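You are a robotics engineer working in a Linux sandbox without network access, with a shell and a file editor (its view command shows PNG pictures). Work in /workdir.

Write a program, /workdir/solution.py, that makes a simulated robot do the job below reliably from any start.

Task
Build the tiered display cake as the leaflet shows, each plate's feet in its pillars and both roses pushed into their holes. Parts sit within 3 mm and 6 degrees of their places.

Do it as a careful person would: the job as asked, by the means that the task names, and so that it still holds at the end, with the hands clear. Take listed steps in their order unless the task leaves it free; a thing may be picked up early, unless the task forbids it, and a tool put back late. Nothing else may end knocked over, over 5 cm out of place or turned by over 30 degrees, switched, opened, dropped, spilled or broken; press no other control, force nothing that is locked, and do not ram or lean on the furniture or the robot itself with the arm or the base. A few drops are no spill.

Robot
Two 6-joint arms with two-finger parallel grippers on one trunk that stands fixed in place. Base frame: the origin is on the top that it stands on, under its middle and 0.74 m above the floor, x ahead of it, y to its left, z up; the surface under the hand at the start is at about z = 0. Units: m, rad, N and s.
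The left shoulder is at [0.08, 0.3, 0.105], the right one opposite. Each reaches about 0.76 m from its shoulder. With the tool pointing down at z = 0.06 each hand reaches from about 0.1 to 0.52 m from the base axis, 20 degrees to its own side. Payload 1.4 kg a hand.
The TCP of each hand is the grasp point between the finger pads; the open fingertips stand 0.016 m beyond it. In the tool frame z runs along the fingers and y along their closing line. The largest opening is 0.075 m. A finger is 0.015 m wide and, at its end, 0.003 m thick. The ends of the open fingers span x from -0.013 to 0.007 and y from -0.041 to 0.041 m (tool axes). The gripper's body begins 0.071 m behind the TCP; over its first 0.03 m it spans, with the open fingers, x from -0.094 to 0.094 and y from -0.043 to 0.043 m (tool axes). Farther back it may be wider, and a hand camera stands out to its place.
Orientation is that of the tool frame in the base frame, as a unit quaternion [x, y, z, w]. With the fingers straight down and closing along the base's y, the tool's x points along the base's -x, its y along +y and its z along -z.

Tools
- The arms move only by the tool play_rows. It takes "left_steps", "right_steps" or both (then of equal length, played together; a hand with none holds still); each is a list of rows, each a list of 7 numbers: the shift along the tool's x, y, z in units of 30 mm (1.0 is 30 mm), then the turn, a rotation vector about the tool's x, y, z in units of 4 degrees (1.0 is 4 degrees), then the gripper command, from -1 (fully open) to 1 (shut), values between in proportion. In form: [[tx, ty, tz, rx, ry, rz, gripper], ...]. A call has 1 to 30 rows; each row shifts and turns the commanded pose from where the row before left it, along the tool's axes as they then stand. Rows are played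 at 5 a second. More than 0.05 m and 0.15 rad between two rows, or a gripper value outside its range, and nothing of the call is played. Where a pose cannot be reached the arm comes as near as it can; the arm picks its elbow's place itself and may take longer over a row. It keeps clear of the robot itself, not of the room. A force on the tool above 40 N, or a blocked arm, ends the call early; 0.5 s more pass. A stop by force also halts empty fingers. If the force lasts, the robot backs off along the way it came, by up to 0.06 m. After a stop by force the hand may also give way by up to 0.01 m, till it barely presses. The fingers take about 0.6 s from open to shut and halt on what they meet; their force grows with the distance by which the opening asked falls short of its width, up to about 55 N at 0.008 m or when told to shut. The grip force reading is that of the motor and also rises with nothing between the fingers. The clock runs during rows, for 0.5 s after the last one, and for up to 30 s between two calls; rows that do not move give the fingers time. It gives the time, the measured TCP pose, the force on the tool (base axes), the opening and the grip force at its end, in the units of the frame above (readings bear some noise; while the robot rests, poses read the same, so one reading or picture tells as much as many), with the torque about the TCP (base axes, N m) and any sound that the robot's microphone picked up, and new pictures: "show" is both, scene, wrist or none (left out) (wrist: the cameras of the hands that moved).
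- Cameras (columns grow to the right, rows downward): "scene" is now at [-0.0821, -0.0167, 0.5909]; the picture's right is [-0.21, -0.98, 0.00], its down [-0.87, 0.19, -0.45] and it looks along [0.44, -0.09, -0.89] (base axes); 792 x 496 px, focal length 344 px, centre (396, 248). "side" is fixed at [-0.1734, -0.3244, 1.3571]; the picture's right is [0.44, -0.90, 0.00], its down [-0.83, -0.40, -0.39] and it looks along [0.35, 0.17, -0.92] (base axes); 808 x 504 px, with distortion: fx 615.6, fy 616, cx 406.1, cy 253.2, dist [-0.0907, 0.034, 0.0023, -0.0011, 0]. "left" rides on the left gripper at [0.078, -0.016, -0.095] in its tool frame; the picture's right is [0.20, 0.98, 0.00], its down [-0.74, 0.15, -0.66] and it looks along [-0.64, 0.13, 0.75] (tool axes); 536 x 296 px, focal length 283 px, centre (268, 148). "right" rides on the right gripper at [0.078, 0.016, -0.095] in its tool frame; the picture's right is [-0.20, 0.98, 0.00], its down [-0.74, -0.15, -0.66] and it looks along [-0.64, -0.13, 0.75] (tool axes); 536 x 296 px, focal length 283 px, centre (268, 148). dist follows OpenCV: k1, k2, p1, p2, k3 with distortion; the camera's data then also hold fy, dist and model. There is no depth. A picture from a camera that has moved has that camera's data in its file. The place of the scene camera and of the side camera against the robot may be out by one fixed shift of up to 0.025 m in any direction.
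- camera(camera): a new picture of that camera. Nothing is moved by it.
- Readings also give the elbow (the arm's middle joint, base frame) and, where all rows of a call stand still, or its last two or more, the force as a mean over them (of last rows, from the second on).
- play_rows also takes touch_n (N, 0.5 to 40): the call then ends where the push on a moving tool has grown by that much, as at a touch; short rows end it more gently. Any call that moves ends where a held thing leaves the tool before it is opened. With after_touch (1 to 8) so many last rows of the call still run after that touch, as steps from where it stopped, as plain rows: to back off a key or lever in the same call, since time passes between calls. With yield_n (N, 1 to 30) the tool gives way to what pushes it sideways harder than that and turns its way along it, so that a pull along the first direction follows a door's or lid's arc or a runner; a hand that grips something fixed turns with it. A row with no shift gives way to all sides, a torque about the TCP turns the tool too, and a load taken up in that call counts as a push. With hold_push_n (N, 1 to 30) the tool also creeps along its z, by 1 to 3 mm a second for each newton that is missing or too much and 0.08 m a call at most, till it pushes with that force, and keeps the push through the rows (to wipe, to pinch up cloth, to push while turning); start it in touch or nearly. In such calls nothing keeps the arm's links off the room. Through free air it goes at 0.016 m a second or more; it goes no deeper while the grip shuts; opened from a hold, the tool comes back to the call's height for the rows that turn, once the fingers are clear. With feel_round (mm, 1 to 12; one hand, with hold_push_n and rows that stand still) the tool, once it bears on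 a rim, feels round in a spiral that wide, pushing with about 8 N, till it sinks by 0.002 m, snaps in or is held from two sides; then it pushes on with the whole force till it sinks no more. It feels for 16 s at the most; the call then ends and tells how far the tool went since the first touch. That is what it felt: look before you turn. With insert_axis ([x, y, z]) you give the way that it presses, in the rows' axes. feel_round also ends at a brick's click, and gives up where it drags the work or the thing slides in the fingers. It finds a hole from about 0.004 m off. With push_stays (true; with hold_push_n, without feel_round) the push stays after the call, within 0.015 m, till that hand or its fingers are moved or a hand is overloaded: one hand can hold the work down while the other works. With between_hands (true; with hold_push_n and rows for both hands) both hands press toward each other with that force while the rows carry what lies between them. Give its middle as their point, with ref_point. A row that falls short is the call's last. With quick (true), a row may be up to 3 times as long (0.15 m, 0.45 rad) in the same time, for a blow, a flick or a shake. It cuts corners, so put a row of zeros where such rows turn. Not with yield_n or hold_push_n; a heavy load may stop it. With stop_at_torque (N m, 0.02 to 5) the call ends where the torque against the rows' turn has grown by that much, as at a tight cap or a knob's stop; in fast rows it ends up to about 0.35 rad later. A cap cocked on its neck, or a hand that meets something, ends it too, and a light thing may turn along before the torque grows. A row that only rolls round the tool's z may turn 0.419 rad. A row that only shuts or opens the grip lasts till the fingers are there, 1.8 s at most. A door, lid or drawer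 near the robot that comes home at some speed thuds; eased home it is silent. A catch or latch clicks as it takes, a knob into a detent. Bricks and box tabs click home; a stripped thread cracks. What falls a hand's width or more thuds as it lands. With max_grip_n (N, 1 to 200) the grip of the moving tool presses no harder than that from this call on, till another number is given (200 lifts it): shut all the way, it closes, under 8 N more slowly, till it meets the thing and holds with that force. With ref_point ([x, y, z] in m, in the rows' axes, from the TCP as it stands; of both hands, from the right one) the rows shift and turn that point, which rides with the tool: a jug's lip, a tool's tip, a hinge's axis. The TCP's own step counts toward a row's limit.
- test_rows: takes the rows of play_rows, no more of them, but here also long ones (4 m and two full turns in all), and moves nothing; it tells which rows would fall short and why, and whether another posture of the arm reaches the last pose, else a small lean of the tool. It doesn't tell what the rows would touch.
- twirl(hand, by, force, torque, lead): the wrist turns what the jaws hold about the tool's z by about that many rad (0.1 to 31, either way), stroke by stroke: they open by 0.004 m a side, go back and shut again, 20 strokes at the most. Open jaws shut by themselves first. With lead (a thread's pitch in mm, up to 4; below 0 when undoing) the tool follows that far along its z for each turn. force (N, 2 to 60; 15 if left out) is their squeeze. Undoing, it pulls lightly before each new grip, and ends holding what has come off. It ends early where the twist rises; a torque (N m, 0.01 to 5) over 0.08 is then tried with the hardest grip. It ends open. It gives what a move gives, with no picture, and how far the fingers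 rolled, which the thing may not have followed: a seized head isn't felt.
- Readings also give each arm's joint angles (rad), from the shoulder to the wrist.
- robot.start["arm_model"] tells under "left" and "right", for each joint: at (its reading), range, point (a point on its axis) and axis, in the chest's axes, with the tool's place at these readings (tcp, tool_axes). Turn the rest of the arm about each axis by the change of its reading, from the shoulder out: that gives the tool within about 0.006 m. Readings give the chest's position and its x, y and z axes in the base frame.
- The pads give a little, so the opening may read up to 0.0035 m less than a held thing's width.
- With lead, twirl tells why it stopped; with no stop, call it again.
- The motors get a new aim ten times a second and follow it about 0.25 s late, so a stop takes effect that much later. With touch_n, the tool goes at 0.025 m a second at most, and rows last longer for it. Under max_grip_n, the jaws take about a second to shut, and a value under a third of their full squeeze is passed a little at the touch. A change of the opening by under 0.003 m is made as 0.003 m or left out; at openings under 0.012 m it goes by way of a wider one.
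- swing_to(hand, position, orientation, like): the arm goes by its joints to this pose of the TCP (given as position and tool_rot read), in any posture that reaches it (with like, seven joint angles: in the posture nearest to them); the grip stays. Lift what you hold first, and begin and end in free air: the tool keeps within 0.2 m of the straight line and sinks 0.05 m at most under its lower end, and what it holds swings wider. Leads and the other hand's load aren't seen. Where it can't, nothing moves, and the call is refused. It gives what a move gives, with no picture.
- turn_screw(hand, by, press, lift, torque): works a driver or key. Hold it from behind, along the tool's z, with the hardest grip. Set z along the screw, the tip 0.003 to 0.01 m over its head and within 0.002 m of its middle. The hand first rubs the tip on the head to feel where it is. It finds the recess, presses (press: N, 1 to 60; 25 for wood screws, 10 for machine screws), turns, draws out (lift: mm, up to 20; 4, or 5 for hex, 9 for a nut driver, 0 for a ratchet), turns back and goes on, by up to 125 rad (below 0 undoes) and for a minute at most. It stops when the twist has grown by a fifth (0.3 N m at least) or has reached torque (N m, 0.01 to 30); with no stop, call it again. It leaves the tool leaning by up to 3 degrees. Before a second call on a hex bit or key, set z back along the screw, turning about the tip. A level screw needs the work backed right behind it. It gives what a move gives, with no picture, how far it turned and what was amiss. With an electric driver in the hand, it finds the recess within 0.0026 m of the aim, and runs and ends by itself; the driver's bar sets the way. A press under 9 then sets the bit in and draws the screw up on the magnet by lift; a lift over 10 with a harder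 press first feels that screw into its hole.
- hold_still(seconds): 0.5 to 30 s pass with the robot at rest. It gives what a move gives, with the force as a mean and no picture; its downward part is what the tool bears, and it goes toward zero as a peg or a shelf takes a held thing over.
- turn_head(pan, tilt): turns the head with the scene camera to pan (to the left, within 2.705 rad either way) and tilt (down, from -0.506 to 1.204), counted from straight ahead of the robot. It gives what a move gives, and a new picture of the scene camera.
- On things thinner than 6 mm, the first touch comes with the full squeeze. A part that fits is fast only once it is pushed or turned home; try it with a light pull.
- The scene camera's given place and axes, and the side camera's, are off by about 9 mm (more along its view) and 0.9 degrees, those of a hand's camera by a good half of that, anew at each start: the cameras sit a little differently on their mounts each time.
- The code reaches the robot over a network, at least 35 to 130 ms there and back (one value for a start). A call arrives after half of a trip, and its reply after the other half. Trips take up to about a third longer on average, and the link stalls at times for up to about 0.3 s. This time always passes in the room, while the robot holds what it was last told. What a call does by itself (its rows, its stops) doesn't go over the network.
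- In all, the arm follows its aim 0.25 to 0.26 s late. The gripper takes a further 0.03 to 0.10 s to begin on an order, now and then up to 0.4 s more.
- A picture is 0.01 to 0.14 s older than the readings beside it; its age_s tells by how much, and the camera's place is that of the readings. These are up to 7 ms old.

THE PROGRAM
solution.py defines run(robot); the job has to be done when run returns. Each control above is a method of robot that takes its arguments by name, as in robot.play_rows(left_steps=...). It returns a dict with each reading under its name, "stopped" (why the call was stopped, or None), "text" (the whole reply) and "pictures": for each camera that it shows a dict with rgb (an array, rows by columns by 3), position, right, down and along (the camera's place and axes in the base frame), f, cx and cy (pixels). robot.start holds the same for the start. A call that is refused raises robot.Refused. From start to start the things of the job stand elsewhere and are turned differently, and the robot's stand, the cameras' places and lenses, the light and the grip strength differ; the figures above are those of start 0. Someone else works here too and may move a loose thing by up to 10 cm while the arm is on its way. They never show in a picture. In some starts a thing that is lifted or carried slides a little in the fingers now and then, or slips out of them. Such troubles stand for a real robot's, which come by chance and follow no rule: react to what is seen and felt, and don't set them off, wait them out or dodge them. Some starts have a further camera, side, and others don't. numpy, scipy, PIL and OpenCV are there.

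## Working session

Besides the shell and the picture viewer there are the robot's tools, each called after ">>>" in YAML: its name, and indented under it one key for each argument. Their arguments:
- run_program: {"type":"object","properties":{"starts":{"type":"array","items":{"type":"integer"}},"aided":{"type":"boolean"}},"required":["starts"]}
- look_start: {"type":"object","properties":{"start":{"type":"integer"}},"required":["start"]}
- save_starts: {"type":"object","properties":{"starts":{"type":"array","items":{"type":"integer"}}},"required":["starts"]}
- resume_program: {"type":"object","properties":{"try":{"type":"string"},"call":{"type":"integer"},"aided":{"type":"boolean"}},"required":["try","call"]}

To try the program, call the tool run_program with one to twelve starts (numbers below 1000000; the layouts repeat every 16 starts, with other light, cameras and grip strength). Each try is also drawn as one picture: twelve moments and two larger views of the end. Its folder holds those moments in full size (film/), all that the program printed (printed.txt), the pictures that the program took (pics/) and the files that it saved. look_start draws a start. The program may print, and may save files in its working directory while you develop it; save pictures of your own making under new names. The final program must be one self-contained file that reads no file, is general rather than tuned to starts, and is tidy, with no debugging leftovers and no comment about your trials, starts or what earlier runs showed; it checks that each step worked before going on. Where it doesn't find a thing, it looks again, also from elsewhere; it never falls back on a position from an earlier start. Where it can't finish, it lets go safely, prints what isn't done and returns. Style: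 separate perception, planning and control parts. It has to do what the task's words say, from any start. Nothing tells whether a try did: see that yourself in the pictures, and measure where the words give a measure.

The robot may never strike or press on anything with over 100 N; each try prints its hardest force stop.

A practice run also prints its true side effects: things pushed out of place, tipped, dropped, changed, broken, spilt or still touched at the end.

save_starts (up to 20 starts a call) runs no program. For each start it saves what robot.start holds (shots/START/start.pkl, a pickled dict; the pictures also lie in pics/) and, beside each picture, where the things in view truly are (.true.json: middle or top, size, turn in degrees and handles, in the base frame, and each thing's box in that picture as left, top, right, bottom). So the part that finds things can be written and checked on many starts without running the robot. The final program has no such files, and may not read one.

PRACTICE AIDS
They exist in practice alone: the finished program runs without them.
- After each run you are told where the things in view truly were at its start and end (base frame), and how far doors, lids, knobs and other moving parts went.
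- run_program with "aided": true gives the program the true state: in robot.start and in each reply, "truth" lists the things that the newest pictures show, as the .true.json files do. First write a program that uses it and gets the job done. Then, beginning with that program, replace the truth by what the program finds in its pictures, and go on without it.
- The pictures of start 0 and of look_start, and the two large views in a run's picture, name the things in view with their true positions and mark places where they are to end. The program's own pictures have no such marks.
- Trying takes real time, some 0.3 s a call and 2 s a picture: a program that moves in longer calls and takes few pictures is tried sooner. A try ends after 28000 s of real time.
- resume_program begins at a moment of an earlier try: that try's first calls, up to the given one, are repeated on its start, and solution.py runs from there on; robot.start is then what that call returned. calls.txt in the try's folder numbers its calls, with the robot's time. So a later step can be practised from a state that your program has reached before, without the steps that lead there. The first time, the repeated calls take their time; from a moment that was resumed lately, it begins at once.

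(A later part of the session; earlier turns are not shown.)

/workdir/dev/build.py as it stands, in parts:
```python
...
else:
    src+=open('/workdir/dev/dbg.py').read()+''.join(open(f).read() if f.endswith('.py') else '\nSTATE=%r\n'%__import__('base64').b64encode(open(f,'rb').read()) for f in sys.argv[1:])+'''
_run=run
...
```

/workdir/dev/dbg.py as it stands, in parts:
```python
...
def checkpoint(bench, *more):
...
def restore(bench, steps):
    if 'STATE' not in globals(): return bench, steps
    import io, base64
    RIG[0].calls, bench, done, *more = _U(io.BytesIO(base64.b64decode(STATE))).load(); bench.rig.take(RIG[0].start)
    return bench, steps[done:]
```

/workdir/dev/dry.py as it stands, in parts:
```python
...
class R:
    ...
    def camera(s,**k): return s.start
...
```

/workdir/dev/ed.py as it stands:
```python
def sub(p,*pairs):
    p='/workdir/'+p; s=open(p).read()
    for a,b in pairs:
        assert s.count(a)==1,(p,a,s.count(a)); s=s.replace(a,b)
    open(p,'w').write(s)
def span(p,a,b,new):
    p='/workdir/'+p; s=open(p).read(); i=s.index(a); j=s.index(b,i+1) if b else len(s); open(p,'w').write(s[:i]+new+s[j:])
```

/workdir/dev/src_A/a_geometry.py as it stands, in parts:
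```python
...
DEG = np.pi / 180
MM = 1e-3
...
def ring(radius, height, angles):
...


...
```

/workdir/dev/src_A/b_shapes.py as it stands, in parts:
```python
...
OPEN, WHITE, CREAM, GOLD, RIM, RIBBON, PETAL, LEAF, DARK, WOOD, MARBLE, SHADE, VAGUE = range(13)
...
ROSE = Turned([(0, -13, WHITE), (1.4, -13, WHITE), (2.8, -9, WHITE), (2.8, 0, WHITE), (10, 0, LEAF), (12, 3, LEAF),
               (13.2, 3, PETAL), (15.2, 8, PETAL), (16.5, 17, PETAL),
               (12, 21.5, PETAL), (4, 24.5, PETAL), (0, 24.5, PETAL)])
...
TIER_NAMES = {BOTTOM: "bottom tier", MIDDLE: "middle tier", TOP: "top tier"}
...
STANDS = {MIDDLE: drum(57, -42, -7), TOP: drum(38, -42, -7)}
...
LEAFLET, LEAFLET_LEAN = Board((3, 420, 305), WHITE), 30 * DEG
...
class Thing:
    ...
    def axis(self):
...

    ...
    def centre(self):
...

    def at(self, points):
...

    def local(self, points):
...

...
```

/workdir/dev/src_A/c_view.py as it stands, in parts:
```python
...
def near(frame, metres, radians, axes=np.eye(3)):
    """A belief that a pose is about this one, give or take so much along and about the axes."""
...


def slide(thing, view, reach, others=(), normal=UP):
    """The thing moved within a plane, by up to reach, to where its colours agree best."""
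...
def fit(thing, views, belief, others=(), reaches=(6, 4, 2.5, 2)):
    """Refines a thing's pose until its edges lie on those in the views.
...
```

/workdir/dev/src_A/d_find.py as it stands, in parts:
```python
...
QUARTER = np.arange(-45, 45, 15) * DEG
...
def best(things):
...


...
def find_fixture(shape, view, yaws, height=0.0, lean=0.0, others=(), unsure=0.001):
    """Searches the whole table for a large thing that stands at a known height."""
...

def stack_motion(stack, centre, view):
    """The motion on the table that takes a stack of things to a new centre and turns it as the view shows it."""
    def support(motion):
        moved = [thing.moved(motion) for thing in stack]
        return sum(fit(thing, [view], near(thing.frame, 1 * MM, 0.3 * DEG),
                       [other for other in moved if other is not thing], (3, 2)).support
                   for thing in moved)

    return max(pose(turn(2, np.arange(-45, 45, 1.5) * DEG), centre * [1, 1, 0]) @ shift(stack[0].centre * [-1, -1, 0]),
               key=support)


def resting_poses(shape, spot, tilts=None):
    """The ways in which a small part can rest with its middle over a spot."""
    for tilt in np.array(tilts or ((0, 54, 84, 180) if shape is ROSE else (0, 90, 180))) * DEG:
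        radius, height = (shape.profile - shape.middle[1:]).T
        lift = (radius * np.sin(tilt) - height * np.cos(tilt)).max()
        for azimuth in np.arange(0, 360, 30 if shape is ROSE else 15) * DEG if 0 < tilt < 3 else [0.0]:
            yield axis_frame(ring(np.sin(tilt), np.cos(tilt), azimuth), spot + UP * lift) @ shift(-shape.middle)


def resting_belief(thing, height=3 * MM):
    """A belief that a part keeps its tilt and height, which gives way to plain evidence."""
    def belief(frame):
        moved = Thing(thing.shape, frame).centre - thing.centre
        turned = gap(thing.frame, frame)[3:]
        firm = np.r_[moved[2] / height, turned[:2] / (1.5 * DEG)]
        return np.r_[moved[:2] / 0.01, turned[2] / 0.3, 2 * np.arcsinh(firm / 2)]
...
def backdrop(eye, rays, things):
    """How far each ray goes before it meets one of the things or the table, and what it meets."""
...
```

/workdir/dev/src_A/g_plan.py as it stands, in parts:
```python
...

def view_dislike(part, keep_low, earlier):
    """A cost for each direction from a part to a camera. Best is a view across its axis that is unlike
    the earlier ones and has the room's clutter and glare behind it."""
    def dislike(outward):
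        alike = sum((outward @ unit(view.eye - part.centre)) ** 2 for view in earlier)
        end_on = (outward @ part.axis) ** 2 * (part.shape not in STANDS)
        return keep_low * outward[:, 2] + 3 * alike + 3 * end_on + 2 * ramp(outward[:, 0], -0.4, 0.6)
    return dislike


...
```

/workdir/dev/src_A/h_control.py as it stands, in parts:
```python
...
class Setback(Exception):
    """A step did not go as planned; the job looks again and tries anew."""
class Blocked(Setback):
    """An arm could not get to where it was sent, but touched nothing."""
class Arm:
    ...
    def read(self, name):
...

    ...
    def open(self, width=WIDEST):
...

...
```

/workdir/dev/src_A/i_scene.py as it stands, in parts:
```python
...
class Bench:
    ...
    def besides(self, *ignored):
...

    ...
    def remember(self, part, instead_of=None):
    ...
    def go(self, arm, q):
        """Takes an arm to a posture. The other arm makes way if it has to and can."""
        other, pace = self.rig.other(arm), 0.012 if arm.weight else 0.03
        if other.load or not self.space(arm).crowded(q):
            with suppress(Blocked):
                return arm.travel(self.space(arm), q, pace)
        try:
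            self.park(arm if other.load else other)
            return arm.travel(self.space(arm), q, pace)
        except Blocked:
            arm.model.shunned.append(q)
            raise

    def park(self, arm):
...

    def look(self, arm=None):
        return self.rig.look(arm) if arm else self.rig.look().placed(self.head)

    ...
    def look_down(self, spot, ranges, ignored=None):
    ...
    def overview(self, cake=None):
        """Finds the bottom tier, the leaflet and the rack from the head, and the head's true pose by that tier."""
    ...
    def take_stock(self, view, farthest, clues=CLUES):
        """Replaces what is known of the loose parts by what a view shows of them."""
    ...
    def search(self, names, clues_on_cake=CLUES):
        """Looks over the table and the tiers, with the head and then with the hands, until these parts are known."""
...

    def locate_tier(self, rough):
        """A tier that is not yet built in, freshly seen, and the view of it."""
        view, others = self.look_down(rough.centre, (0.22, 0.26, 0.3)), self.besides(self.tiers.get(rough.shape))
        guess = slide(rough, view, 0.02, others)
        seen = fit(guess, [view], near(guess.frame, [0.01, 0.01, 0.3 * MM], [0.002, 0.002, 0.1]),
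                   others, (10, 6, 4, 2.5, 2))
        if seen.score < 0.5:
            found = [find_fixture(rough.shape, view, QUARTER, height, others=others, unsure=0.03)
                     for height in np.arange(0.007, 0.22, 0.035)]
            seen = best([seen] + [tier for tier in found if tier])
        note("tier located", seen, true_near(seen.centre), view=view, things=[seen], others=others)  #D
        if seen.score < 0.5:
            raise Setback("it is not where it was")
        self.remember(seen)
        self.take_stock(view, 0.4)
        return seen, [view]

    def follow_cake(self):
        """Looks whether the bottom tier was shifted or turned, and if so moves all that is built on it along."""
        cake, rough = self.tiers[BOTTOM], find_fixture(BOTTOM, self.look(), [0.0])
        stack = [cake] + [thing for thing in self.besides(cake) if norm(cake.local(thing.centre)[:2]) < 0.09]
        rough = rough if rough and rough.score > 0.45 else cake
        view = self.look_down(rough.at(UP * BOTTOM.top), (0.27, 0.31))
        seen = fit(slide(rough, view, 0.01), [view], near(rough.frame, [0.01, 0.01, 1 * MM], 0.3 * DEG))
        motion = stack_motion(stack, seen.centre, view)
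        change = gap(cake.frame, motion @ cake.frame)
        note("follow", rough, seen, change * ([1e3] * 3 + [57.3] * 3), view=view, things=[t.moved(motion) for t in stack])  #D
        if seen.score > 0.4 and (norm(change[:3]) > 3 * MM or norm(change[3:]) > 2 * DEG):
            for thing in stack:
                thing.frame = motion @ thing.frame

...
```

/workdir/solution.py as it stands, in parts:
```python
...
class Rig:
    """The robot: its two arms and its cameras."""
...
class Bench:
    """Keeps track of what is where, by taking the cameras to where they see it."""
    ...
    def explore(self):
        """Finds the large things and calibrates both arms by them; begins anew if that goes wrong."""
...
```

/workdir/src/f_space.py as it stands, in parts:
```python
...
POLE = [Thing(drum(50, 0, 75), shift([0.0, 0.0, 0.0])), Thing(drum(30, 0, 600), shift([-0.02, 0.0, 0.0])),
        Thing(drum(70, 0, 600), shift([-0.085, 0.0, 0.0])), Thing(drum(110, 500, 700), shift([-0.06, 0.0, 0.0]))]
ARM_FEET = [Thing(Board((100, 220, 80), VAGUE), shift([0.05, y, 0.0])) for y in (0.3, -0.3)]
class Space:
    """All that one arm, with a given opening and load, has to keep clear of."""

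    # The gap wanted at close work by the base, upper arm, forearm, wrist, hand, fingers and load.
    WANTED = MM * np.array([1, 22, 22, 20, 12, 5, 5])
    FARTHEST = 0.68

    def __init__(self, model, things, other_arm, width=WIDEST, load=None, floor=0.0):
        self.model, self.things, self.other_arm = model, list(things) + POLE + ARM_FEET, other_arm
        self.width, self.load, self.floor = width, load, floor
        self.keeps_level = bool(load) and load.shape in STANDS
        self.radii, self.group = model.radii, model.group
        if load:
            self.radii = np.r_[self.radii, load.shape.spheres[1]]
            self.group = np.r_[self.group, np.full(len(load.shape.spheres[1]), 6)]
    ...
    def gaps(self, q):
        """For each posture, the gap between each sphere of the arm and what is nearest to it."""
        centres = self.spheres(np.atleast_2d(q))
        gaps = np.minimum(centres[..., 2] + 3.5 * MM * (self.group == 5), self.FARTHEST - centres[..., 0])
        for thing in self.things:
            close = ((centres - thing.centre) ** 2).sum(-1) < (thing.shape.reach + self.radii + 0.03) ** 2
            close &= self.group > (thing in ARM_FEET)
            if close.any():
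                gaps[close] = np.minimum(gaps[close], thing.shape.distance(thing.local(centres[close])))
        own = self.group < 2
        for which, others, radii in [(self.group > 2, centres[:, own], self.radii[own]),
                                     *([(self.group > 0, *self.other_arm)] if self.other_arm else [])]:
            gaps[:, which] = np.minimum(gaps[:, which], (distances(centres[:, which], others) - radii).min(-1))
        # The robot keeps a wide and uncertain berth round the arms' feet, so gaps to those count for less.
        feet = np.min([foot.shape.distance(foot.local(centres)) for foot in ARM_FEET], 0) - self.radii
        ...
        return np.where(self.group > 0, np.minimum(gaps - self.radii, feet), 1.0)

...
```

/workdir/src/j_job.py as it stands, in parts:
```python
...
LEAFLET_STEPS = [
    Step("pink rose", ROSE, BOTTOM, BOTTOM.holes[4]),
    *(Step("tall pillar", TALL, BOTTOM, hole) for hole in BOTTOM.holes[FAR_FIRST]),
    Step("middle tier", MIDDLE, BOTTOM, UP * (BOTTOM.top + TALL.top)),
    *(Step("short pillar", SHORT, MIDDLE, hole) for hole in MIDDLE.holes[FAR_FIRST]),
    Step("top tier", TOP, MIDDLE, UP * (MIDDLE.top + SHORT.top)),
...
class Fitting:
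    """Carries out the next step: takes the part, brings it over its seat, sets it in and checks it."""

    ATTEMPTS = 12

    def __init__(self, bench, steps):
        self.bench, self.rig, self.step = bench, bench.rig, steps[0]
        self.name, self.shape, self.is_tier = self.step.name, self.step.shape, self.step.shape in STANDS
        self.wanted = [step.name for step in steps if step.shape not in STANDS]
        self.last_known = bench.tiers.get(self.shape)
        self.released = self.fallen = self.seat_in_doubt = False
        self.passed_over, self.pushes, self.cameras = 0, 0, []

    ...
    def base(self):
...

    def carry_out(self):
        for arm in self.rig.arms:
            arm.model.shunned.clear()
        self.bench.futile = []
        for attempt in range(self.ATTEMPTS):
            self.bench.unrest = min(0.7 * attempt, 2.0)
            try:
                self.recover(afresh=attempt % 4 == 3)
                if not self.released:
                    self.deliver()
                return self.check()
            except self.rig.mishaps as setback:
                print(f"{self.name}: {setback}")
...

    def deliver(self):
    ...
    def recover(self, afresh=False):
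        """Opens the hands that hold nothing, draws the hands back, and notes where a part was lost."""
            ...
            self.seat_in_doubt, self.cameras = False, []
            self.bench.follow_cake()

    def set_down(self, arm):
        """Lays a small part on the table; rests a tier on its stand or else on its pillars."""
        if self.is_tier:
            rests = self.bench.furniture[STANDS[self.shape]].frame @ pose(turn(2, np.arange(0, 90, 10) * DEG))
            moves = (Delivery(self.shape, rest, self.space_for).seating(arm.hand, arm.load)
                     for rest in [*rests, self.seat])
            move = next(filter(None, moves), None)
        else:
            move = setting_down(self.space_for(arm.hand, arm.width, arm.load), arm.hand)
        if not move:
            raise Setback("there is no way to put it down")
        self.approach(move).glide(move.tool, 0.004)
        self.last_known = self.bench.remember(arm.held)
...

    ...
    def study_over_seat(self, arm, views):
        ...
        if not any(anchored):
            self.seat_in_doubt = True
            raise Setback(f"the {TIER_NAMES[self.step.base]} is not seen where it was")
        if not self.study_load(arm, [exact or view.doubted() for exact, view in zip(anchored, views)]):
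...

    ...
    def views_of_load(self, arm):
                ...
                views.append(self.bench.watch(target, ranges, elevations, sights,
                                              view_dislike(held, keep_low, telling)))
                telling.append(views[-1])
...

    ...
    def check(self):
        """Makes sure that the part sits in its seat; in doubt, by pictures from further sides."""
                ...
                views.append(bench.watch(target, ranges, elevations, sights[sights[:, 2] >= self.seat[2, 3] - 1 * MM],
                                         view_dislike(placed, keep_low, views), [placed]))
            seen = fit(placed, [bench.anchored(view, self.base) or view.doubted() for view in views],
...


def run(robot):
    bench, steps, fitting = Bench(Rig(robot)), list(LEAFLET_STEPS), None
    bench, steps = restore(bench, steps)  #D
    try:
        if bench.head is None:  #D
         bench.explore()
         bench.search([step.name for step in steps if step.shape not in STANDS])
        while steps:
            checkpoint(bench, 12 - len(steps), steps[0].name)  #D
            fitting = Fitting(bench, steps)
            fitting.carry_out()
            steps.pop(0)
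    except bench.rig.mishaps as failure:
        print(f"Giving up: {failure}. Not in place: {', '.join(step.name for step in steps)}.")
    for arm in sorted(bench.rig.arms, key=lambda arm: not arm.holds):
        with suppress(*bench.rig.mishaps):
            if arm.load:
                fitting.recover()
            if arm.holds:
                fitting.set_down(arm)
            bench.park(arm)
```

```bash
cd /workdir && cat > /tmp/e.py <<'EOF'
exec(open('/workdir/dev/ed.py').read())
sub('src/f_space.py',
('''    FARTHEST = 0.68
''','''    # A further berth that they give to things on the table; the long links' bulk is known only roughly.
    BERTH = MM * np.array([0, 18, 12, 4, 0, 0, 0])
    FARTHEST = 0.68
'''),
('''            close = ((centres - thing.centre) ** 2).sum(-1) < (thing.shape.reach + self.radii + 0.03) ** 2
            close &= self.group > (thing in ARM_FEET)
            if close.any():
                gaps[close] = np.minimum(gaps[close], thing.shape.distance(thing.local(centres[close])))
''','''            berth = self.BERTH[self.group] * (thing not in POLE + ARM_FEET) + 4 * MM * (thing.shape is LEAFLET)
            close = ((centres - thing.centre) ** 2).sum(-1) < (thing.shape.reach + self.radii + berth + 0.03) ** 2
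            close = np.nonzero(close & (self.group > (thing in ARM_FEET)))
            if close[1].size:
                distance = thing.shape.distance(thing.local(centres[close]))
                gaps[close] = np.minimum(gaps[close], distance - berth[close[1]])
'''))
sub('src/d_find.py',
('(0, 54, 84, 180) if shape is ROSE','(0, 54, 84, 120, 150, 180) if shape is ROSE'),
('''    def belief(frame):
        moved''','''    tilt = (6 if thing.shape is ROSE and thing.axis[2] < 0.9 else 1.5) * DEG

    def belief(frame):
        moved'''),
('turned[:2] / (1.5 * DEG)]','turned[:2] / tilt]'),
('''def stack_motion(''','''def find_tier(rough, view, others):
    """A loose tier as a view shows it: near where it was, or else upright at any place and height."""
    guess = slide(rough, view, 0.02, others)
    seen = fit(guess, [view], near(guess.frame, [0.01, 0.01, 0.3 * MM], [0.002, 0.002, 0.1]),
               others, (10, 6, 4, 2.5, 2))
    heights = np.arange(0.007, 0.22, 0.035) if seen.score < 0.5 else []
    return best([seen, *filter(None, (find_fixture(rough.shape, view, QUARTER, height, others=others, unsure=0.03)
                                      for height in heights))])


def stack_motion('''))
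s=open('/workdir/src/i_scene.py').read()
a=s.index('    def locate_tier'); b=s.index('    def follow_cake')
s=s[:a]+'''    def locate_tier(self, rough):
        """A tier that is not yet built in, freshly seen, and the view of it. If it strayed, the head looks for it."""
        others = self.besides(self.tiers.get(rough.shape))
        for strayed in (False, True):
            if strayed:
                self.park_both()
                rough = find_tier(rough, self.look(), others)
            view = self.look_down(rough.centre, (0.22, 0.26, 0.3))
            seen = find_tier(rough, view, others)
            if seen.score >= 0.5:
                self.remember(seen)
                self.take_stock(view, 0.4)
                return seen, [view]
            self.futile.append((rough.centre, view.eye))
        raise Setback("it is not where it was")

'''+s[b:]
open('/workdir/src/i_scene.py','w').write(s)
sub('src/i_scene.py',
('''    def look(self, arm=None):''','''    def park_both(self):
        for arm in self.rig.arms:
            self.park(arm)

    def look(self, arm=None):'''),
('''                    for arm in self.rig.arms:
                        self.park(arm)
                    self.rig.turn_head''','''                    self.park_both()
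                    self.rig.turn_head'''),
('''                for arm in self.rig.arms:
                    self.park(arm)
                self.overview(self''','''                self.park_both()
                self.overview(self'''),
('''        for arm in self.rig.arms:
            self.park(arm)
        self.take_stock''','''        self.park_both()
        self.take_stock'''))
sub('src/g_plan.py',
('''def view_dislike(part, keep_low, earlier):
    """A cost for each direction from a part to a camera. Best is a view across its axis that is unlike
    the earlier ones and has the room's clutter and glare behind it."""
    def dislike(outward):
''','''def view_dislike(part, keep_low, earlier, tiers):
    """A cost for each direction from a part to a camera. Best is a view across its axis that is unlike the
    earlier ones, has the room's clutter and glare behind it, and does not show petals against a ribbon."""
    petals = part.at(ring(15 * MM, np.linspace(0, ROSE.top, 6), 2.4 * np.arange(6))) if part.shape is ROSE else []

    def dislike(outward):
'''),
('''        return keep_low * outward[:, 2] + 3 * alike + 3 * end_on + 2''','''        masked = sum(backdrop(petal, -outward, tiers.values())[1] == RIBBON for petal in petals)
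        return keep_low * outward[:, 2] + 3 * alike + 3 * end_on + 0.5 * masked + 2'''))
sub('src/j_job.py',
('view_dislike(held, keep_low, telling)','view_dislike(held, keep_low, telling, self.bench.tiers)'),
('view_dislike(placed, keep_low, views)','view_dislike(placed, keep_low, views, bench.tiers)'))
EOF
python3 /tmp/e.py;  (timeout 570 python3 dev/plantest.py "*" 0 1 2 3 4 5 6 7 > /tmp/pt_a1.txt & timeout 570 python3 dev/plantest.py "*" 8 9 10 11 12 13 14 15 > /tmp/pt_b1.txt; wait); grep -c FAIL /tmp/pt_?1.txt; cat > /tmp/cmp.py <<'EOF'
import re,sys
A=open('/tmp/pt_a0.txt').readlines()+open('/tmp/pt_b0.txt').readlines(); B=open('/tmp/pt_a1.txt').readlines()+open('/tmp/pt_b1.txt').readlines()
for a,b in zip(A,B):
    if a.startswith('layout'): L=a.strip(); continue
    ca,cb=(re.search(r'pick (\w+) (\S+)',x) for x in (a,b))
    if not ca and not cb: continue
    if not ca or not cb or ca[1]!=cb[1] or abs(float(ca[2])-float(cb[2]))>0.7: print(L); print(a.rstrip()); print(b.rstrip())
EOF
python3 /tmp/cmp.py
```

```text
/tmp/pt_a1.txt:0
/tmp/pt_b1.txt:0
layout 0 -0.15
  short pillar [ 0.495 -0.13 ] pick right 3.0 lean 16 | seat right 0.0 lean 80 0.6s
  short pillar [ 0.495 -0.13 ] pick right 3.7 lean 10 | seat right 0.4 lean 90 0.7s
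layout 5 -0.25
  short pillar [ 0.422 -0.072] pick right 4.4 lean 1 | seat right 1.1 lean 90 2.9s
  short pillar [ 0.422 -0.072] pick left 4.5 lean 13 | seat left 0.2 lean 100 3.9s
layout 7 -0.05
  short pillar [0.438 0.342] pick left 0.0 lean 1 | seat left 0.0 lean 90 0.8s
  short pillar [0.438 0.342] pick left 0.8 lean 11 | seat left 0.0 lean 80 0.9s
```

```bash
cd /workdir && cat > /tmp/e.py <<'EOF'
exec(open('/workdir/dev/ed.py').read())
sub('src/i_scene.py',
('''        other, pace = self.rig.other(arm), 0.012 if arm.weight else 0.03
''','''        if not np.isfinite(q).all():
            raise Blocked(f"the {arm.hand} arm does not reach that far")
        other, pace = self.rig.other(arm), 0.012 if arm.weight else 0.03
'''))
sub('src/j_job.py',
('ATTEMPTS = 12','ATTEMPTS = 16'),
('self.passed_over, self.pushes, self.cameras = 0, 0, []','self.passed_over, self.base_missed, self.pushes, self.cameras = 0, 0, 0, []'),
('''            self.bench.follow_cake()
''','''            self.bench.follow_cake()
        bare = all(part.centre[2] < self.base.centre[2] for part in self.bench.seated)
        if self.base_missed > 1 and self.step.base in STANDS and bare:
            self.mend_base()

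    def mend_base(self):
        """Puts the part down and goes back to the step for the tier that is to carry it."""
        for arm in self.rig.arms:
            if arm.load:
                self.set_down(arm)
        earlier = Fitting(self.bench, [step for step in LEAFLET_STEPS if step.shape is self.step.base])
        earlier.released, self.base_missed = True, 0
        earlier.carry_out()
'''),
('''            self.seat_in_doubt = True
            raise Setback(f"the {TIER_NAMES''','''            self.seat_in_doubt, self.base_missed = True, self.base_missed + 1
            raise Setback(f"the {TIER_NAMES'''))
EOF
python3 /tmp/e.py; python3 dev/build.py; python3 dev/names.py | grep -E "undefined|unused (globals|member)"; awk 'length>120 && !/#D$/ {print FILENAME": "FNR}' src/*.py
```

```text
2471 lines
undefined restore STATE
unused globals {'TRUTH', 'os'}
unused member persistent_load
unused member persistent_id
unused member __getattr__
```

```bash
cd /workdir && cat > /tmp/e.py <<'EOF'
exec(open('/workdir/dev/ed.py').read())
s=open('/workdir/src/j_job.py').read()
a=s.index('        bare = all('); b=s.index('\n    def set_down')
s=s[:a]+s[b:]
s=s[:s.index('def run(robot)')]+'''def run(robot):
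    bench, fittings, done = Bench(Rig(robot)), [], 0
    bench, done = restore(bench, done)  #D
    try:
        if bench.head is None:  #D
         bench.explore()
         bench.search([step.name for step in LEAFLET_STEPS if step.shape not in STANDS])
        fittings = [Fitting(bench, number) for number in range(len(LEAFLET_STEPS))]
        for earlier in fittings[:done]: earlier.released = True  #D
        while done < len(fittings):
            checkpoint(bench, done, LEAFLET_STEPS[done].name)  #D
            done += 1 if fittings[done].carry_out() else -1
    except bench.rig.mishaps as failure:
        print(f"Giving up: {failure}. Not in place: {', '.join(step.name for step in LEAFLET_STEPS[done:])}.")
    for arm in sorted(bench.rig.arms, key=lambda arm: not arm.holds):
        with suppress(*bench.rig.mishaps):
            if arm.load:
                fittings[done].recover()
            if arm.holds:
                fittings[done].set_down(arm)
            bench.park(arm)
'''
open('/workdir/src/j_job.py','w').write(s)
sub('src/j_job.py',
('"""Carries out the next step:','"""Carries out one step:'),
('''    def __init__(self, bench, steps):
        self.bench, self.rig, self.step = bench, bench.rig, steps[0]
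''','''    def __init__(self, bench, number):
        self.bench, self.rig, self.step = bench, bench.rig, LEAFLET_STEPS[number]
'''),
('''for step in steps if step.shape not in STANDS]
        self.last_known = bench.tiers.get(self.shape)
''','''for step in LEAFLET_STEPS[number:] if step.shape not in STANDS]
        self.first_on_base = LEAFLET_STEPS[number - 1].shape is self.step.base
        self.last_known, self.attempts = bench.tiers.get(self.shape), iter(range(self.ATTEMPTS))
'''),
('''    def carry_out(self):
''','''    def carry_out(self):
        """True once the part sits in its place; False if the tier of the step before has to be checked again."""
'''),
('''        for attempt in range(self.ATTEMPTS):
            self.bench.unrest = min(0.7 * attempt, 2.0)
            try:
                self.recover(afresh=attempt % 4 == 3)
                if not self.released:
                    self.deliver()
                return self.check()
''','''        for attempt in self.attempts:
            self.bench.unrest = min(0.7 * attempt, 2.0)
            step_back = self.first_on_base and self.base_missed > 1
            try:
                self.recover(afresh=step_back or attempt % 4 == 3)
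                if step_back:
                    self.base_missed = 0
                    return False
                if not self.released:
                    self.deliver()
                self.check()
                return True
'''))
sub('dev/dbg.py',('return bench, steps[done:]','return bench, done'))
EOF
python3 /tmp/e.py; cat dev/build.py; python3 dev/build.py final; python3 dev/names.py | grep -E "undefined|unused (globals|member)"; tail -22 solution.py; python3 dev/build.py
```

```text
import glob,sys,re
src=''.join(open(f).read() for f in sorted(glob.glob('/workdir/src/*.py')))
if sys.argv[1:]==['final']:
    src=''.join(l for l in src.splitlines(True) if not l.rstrip().endswith('#D')).replace('\n         bench.','\n        bench.')
else:
    src+=open('/workdir/dev/dbg.py').read()+''.join(open(f).read() if f.endswith('.py') else '\nSTATE=%r\n'%__import__('base64').b64encode(open(f,'rb').read()) for f in sys.argv[1:])+'''
_run=run
def run(robot):
    t=time.process_time()
    try: _run(Counted(robot))
    except Exception: note(traceback.format_exc()); print(traceback.format_exc()[-600:])
    note('cpu',time.process_time()-t)
'''
compile(src,'solution.py','exec'); open('/workdir/solution.py','w').write(src); print(len(src.splitlines()),'lines')
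2371 lines
unused globals {'run'}
                return bench.build_in(placed)
        self.last_known, self.released, self.fallen = bench.remember(seen, placed), False, True
        raise Setback("it does not sit in its place")


def run(robot):
    bench, fittings, done = Bench(Rig(robot)), [], 0
    try:
        bench.explore()
        bench.search([step.name for step in LEAFLET_STEPS if step.shape not in STANDS])
        fittings = [Fitting(bench, number) for number in range(len(LEAFLET_STEPS))]
        while done < len(fittings):
            done += 1 if fittings[done].carry_out() else -1
    except bench.rig.mishaps as failure:
        print(f"Giving up: {failure}. Not in place: {', '.join(step.name for step in LEAFLET_STEPS[done:])}.")
    for arm in sorted(bench.rig.arms, key=lambda arm: not arm.holds):
        with suppress(*bench.rig.mishaps):
            if arm.load:
                fittings[done].recover()
            if arm.holds:
                fittings[done].set_down(arm)
            bench.park(arm)
2466 lines
```

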